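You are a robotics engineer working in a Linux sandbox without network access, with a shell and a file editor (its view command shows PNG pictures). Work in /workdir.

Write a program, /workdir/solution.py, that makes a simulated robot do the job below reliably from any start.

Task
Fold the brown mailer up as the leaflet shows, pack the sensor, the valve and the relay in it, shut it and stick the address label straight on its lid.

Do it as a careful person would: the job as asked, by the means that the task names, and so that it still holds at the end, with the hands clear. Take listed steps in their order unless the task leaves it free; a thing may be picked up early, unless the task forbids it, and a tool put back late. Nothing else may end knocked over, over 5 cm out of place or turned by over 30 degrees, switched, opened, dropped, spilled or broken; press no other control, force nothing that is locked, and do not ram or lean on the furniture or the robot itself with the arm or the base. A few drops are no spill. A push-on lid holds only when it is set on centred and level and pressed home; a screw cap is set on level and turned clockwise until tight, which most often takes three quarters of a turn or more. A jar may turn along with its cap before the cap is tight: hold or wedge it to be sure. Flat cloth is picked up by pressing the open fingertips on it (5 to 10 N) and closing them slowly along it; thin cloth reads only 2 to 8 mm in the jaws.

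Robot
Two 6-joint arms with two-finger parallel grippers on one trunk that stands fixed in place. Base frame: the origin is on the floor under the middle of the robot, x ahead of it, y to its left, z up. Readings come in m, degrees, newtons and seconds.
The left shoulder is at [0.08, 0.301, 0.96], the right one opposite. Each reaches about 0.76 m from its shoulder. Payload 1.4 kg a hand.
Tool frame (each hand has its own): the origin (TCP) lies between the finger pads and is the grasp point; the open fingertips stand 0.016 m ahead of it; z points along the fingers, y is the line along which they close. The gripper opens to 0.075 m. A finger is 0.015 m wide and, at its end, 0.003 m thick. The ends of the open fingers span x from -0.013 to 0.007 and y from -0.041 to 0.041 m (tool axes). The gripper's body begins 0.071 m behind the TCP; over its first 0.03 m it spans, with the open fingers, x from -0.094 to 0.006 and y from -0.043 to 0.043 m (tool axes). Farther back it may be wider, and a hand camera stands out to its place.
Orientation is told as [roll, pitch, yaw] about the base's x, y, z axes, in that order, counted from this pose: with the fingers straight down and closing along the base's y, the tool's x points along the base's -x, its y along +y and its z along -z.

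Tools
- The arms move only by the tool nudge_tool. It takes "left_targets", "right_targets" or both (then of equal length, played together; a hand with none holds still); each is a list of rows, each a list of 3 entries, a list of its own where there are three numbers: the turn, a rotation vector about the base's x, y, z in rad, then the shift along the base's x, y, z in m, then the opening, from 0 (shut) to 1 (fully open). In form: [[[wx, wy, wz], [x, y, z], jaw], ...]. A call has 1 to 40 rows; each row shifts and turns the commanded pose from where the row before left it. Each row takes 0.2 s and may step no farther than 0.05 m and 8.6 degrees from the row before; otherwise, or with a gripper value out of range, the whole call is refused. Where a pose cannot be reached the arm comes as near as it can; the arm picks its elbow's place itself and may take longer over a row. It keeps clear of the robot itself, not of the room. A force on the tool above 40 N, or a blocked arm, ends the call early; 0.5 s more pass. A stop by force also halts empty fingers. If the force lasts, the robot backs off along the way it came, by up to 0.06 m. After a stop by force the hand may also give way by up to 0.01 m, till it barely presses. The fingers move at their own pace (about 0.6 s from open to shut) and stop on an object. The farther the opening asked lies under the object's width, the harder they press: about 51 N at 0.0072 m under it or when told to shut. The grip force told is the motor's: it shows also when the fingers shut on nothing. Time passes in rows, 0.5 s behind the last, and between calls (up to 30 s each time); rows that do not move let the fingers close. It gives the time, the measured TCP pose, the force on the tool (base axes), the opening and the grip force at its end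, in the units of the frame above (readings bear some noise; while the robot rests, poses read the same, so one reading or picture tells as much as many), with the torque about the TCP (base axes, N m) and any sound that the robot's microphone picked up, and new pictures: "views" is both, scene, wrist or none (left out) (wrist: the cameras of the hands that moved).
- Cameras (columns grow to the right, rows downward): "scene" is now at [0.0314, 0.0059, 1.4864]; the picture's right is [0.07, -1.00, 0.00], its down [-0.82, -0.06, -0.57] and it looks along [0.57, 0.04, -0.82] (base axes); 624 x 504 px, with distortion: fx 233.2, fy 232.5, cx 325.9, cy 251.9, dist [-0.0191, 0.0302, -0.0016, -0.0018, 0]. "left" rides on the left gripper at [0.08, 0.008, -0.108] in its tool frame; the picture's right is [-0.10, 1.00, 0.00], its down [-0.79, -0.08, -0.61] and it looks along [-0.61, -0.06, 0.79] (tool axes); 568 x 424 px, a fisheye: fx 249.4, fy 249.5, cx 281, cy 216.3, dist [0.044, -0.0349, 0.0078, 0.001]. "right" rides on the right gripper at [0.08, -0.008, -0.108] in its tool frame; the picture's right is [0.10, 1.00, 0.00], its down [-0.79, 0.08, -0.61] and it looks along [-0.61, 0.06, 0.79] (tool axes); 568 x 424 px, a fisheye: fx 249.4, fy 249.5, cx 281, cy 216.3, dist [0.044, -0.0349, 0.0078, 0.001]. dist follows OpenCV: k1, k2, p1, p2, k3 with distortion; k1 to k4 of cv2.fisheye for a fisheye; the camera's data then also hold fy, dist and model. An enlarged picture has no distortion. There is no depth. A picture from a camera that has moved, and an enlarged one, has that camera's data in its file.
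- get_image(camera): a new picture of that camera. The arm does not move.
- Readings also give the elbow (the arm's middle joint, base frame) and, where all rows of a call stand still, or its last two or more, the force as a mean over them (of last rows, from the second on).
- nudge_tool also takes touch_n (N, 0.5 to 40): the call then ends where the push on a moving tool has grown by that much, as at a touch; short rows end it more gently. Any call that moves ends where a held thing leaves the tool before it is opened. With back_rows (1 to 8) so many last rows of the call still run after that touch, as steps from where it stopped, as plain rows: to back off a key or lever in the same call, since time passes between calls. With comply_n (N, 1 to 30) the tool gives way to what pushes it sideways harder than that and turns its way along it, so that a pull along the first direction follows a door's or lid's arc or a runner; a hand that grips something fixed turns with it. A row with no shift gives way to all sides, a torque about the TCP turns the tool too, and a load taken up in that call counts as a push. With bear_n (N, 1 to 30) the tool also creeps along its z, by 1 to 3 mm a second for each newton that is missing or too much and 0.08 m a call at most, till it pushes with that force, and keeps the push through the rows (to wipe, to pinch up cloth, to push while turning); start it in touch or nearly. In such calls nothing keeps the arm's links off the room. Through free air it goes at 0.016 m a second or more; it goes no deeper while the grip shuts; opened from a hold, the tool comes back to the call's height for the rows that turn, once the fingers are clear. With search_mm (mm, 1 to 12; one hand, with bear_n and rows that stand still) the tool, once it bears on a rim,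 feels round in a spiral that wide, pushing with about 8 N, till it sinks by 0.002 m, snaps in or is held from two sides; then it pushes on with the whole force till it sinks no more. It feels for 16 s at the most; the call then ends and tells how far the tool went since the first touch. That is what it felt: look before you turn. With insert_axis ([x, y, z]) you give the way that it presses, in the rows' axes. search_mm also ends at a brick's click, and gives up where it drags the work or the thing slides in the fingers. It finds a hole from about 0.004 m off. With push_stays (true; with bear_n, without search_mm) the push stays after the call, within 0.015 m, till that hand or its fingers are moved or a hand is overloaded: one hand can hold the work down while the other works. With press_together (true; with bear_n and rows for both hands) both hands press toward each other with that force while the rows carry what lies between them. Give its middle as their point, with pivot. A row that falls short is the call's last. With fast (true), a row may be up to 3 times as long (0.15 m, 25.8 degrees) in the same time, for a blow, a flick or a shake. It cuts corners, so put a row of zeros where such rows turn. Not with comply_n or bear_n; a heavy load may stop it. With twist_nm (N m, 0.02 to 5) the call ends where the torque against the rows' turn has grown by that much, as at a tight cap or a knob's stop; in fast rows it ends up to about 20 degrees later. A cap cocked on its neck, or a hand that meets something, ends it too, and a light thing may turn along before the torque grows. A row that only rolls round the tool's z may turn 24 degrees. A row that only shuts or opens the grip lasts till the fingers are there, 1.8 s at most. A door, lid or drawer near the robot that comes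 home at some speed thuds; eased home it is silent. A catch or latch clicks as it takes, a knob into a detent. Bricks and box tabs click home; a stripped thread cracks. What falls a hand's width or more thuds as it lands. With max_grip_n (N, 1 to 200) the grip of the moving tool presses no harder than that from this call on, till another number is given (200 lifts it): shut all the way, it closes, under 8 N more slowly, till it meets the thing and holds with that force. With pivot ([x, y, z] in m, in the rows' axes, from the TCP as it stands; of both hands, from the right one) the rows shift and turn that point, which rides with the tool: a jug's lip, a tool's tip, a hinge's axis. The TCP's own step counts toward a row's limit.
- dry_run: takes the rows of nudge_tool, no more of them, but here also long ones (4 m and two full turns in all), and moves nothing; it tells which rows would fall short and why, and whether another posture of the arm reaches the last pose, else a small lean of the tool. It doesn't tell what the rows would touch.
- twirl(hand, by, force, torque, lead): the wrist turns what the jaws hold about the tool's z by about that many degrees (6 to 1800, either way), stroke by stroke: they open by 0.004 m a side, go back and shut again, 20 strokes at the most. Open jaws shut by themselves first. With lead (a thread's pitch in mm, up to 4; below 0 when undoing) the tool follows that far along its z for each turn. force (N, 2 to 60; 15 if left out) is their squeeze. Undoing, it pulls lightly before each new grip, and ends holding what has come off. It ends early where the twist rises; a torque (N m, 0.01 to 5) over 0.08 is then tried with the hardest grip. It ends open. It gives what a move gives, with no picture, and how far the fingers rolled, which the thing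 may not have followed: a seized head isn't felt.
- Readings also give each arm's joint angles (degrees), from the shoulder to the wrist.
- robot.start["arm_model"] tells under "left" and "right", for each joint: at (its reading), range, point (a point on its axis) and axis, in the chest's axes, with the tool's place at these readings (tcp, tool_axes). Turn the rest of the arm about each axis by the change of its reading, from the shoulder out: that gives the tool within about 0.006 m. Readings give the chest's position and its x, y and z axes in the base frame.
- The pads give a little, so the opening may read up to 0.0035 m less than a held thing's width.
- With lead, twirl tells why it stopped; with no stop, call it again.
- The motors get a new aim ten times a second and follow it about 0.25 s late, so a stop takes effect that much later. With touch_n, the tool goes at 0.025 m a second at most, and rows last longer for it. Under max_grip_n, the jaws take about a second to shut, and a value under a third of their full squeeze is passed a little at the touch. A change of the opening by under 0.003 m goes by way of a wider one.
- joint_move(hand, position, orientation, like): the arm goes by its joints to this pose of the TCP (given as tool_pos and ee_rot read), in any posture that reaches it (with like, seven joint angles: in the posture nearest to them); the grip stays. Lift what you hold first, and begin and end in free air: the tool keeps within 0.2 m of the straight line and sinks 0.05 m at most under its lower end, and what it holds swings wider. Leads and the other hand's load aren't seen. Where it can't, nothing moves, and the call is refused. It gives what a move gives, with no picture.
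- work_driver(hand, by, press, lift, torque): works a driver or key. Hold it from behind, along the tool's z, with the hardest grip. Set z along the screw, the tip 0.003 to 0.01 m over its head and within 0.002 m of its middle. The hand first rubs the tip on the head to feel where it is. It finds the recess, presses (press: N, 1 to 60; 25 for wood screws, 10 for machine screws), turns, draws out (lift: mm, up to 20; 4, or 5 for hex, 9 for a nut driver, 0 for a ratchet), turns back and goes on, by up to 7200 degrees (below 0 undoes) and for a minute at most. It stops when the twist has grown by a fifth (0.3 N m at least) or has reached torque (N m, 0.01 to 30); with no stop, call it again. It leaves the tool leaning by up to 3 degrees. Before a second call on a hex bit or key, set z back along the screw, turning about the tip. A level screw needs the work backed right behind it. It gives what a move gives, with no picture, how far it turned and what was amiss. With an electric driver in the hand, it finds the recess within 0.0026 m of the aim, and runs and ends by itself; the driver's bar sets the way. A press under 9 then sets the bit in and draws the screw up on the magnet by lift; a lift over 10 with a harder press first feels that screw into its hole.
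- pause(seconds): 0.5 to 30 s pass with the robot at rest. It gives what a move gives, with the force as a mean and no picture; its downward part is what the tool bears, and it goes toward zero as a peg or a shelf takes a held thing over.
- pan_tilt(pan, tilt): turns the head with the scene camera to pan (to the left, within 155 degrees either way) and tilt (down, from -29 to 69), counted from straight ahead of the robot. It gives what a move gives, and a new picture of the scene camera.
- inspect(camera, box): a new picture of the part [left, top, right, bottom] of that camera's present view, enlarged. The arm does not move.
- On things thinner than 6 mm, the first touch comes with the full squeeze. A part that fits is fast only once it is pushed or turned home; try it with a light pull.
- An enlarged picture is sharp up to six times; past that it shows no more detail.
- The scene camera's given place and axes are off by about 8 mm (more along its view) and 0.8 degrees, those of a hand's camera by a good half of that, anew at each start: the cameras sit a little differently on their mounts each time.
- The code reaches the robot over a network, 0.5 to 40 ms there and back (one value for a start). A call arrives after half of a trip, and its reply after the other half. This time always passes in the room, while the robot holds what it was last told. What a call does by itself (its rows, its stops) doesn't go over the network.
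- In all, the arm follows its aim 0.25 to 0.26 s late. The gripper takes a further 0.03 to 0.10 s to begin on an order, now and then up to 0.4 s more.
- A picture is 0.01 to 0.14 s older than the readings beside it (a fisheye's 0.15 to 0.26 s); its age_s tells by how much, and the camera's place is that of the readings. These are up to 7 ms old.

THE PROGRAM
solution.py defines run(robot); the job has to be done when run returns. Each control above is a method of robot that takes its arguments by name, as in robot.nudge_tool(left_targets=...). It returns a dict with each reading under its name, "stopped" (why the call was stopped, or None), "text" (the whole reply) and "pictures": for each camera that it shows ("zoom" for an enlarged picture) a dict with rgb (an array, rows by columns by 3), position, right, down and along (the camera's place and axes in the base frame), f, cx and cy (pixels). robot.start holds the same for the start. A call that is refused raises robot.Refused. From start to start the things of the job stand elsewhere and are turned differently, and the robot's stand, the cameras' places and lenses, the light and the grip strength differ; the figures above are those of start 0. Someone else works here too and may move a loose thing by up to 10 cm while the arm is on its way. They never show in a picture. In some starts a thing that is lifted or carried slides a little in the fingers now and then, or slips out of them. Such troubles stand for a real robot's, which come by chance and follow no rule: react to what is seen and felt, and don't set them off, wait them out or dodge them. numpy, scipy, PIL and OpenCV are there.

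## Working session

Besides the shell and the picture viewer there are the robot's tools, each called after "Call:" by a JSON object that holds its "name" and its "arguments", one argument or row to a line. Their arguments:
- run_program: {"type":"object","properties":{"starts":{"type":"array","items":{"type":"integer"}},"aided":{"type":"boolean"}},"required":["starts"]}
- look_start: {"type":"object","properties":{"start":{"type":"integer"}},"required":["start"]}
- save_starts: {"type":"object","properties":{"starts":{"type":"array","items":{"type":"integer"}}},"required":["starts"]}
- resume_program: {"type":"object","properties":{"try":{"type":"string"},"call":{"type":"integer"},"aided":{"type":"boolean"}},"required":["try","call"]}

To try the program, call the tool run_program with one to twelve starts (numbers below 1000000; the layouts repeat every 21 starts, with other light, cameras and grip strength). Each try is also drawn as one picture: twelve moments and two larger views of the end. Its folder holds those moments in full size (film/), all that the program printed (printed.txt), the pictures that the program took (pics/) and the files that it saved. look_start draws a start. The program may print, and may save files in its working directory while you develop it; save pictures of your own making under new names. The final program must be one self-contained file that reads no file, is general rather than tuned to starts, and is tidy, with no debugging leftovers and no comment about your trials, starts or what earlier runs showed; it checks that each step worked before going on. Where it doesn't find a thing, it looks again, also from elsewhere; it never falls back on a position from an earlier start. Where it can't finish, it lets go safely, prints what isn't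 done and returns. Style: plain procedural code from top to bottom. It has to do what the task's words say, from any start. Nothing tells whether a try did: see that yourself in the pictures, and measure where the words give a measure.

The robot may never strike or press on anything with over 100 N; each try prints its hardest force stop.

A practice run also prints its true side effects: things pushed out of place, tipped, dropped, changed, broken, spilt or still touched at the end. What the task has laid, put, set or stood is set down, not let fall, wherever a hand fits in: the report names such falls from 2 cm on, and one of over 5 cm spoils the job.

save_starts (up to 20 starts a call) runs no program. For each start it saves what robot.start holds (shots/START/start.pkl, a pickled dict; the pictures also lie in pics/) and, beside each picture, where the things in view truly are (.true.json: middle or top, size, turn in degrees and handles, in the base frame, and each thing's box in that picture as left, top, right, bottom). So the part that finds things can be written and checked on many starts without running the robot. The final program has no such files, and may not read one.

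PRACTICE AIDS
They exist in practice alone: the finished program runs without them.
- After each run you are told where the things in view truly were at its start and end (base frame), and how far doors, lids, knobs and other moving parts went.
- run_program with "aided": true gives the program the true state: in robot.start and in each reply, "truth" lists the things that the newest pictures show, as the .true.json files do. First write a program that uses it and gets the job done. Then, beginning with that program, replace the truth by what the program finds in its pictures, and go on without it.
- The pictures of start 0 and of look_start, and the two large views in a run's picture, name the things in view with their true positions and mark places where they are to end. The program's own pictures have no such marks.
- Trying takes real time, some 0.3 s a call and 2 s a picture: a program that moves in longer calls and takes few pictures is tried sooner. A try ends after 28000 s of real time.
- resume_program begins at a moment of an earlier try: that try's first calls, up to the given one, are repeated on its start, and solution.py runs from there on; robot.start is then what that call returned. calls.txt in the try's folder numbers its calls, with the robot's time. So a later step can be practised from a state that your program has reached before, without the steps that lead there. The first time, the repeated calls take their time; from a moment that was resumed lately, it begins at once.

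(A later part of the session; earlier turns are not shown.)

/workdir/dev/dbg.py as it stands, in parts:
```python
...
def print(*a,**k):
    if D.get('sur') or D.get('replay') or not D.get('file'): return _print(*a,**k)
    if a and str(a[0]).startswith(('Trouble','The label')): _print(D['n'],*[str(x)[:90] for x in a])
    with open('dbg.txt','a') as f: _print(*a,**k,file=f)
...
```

View /workdir/scratch/in087.png

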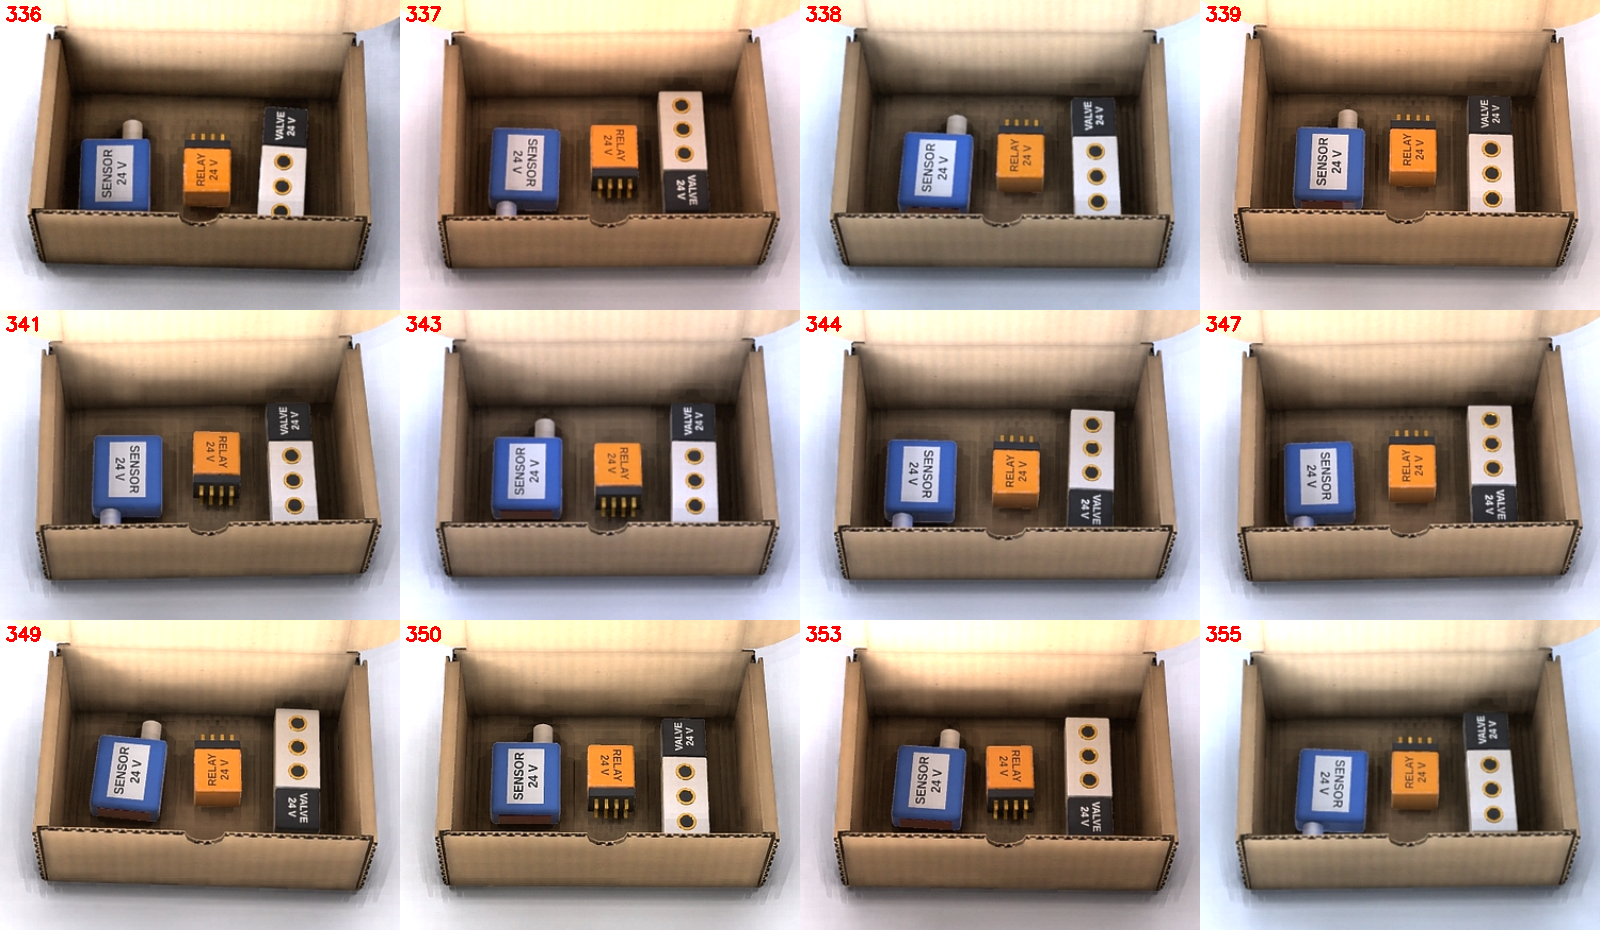

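View /workdir/scratch/last087.png

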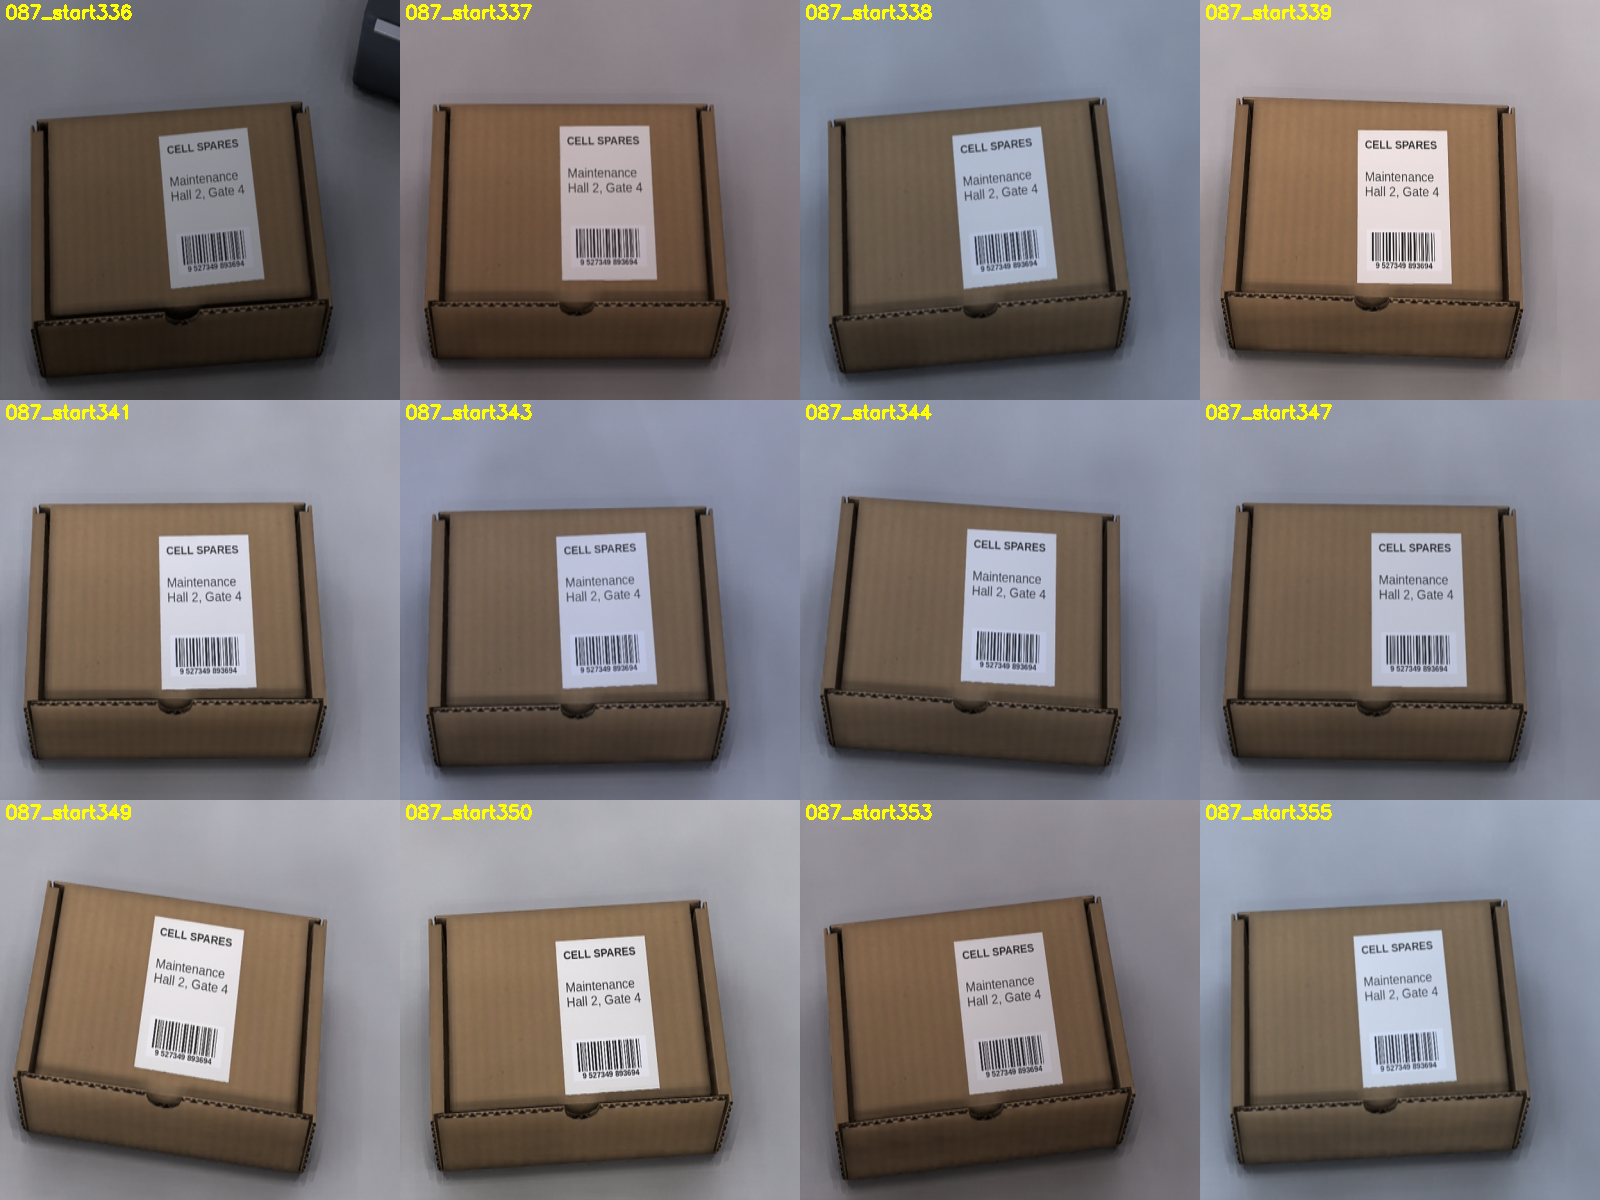

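```bash
cd /workdir; python3 - <<'E'
import glob,re
for d in sorted(glob.glob('runs/087_*'))+['runs/085_start21000']:
    s=''.join({'nudge_tool':'n','inspect':'I','pause':'p','get_image':'G','pan_tilt':'t'}.get(l.split()[3],'?') for l in open(d+'/calls.txt') if len(l.split())>3)
    print(d[9:],len(s),[(m.start(),len(m[1]),len(m[2])) for m in re.finditer(r'(?<=I)n{1,2}pG(n+)(?=(I+))',s) if len(m[2])>1 or s[m.start()-2:m.start()] in('II',) or m.start()<130])
E
```

```text
start336 464 [(45, 13, 1), (62, 5, 1), (79, 9, 1), (92, 13, 1), (109, 6, 1), (119, 6, 1), (234, 15, 3), (255, 16, 3), (277, 16, 2)]
start337 506 [(39, 11, 1), (54, 13, 1), (71, 8, 1), (92, 10, 1), (106, 13, 1), (123, 8, 1), (269, 16, 3), (291, 9, 3), (306, 15, 3), (327, 14, 2)]
start338 521 [(33, 14, 1), (51, 12, 1), (67, 13, 1), (90, 11, 1), (105, 8, 1), (125, 10, 1), (293, 15, 3), (314, 15, 3), (335, 16, 2)]
start339 537 [(33, 13, 1), (50, 14, 1), (104, 12, 1), (120, 8, 1), (308, 15, 3), (329, 16, 3), (351, 16, 2)]
start341 512 [(33, 14, 1), (51, 14, 1), (81, 13, 1), (98, 5, 1), (115, 11, 1), (281, 15, 3), (302, 16, 3), (324, 15, 2)]
start343 476 [(33, 13, 1), (56, 10, 1), (70, 5, 1), (87, 10, 1), (101, 12, 1), (117, 8, 1), (129, 6, 1), (248, 16, 3), (270, 16, 3), (292, 15, 2)]
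start344 505 [(33, 14, 1), (51, 14, 1), (75, 13, 1), (92, 8, 1), (112, 10, 1), (126, 13, 1), (282, 14, 3), (302, 16, 3), (324, 15, 2)]
start347 528 [(33, 14, 1), (51, 13, 1), (74, 13, 1), (91, 13, 1), (108, 8, 1), (128, 11, 1), (296, 15, 3), (317, 16, 3), (339, 15, 2)]
start349 614 [(33, 14, 1), (51, 14, 1), (69, 14, 1), (93, 13, 1), (110, 8, 1), (381, 16, 3), (403, 16, 3), (425, 16, 2)]
start350 539 [(33, 15, 1), (52, 14, 1), (106, 13, 1), (123, 5, 1), (297, 15, 3), (318, 7, 3), (331, 16, 3), (353, 14, 2)]
start353 530 [(33, 14, 1), (51, 14, 1), (81, 13, 1), (98, 11, 1), (113, 6, 1), (299, 15, 3), (320, 16, 3), (342, 16, 2)]
start355 556 [(33, 15, 1), (52, 14, 1), (82, 10, 1), (96, 13, 1), (113, 7, 1), (304, 16, 3), (326, 16, 3), (348, 15, 2)]
start21000 391 [(45, 10, 1), (59, 8, 1), (79, 8, 1), (91, 13, 1), (108, 6, 1), (241, 15, 3), (262, 16, 3), (284, 8, 3)]
```

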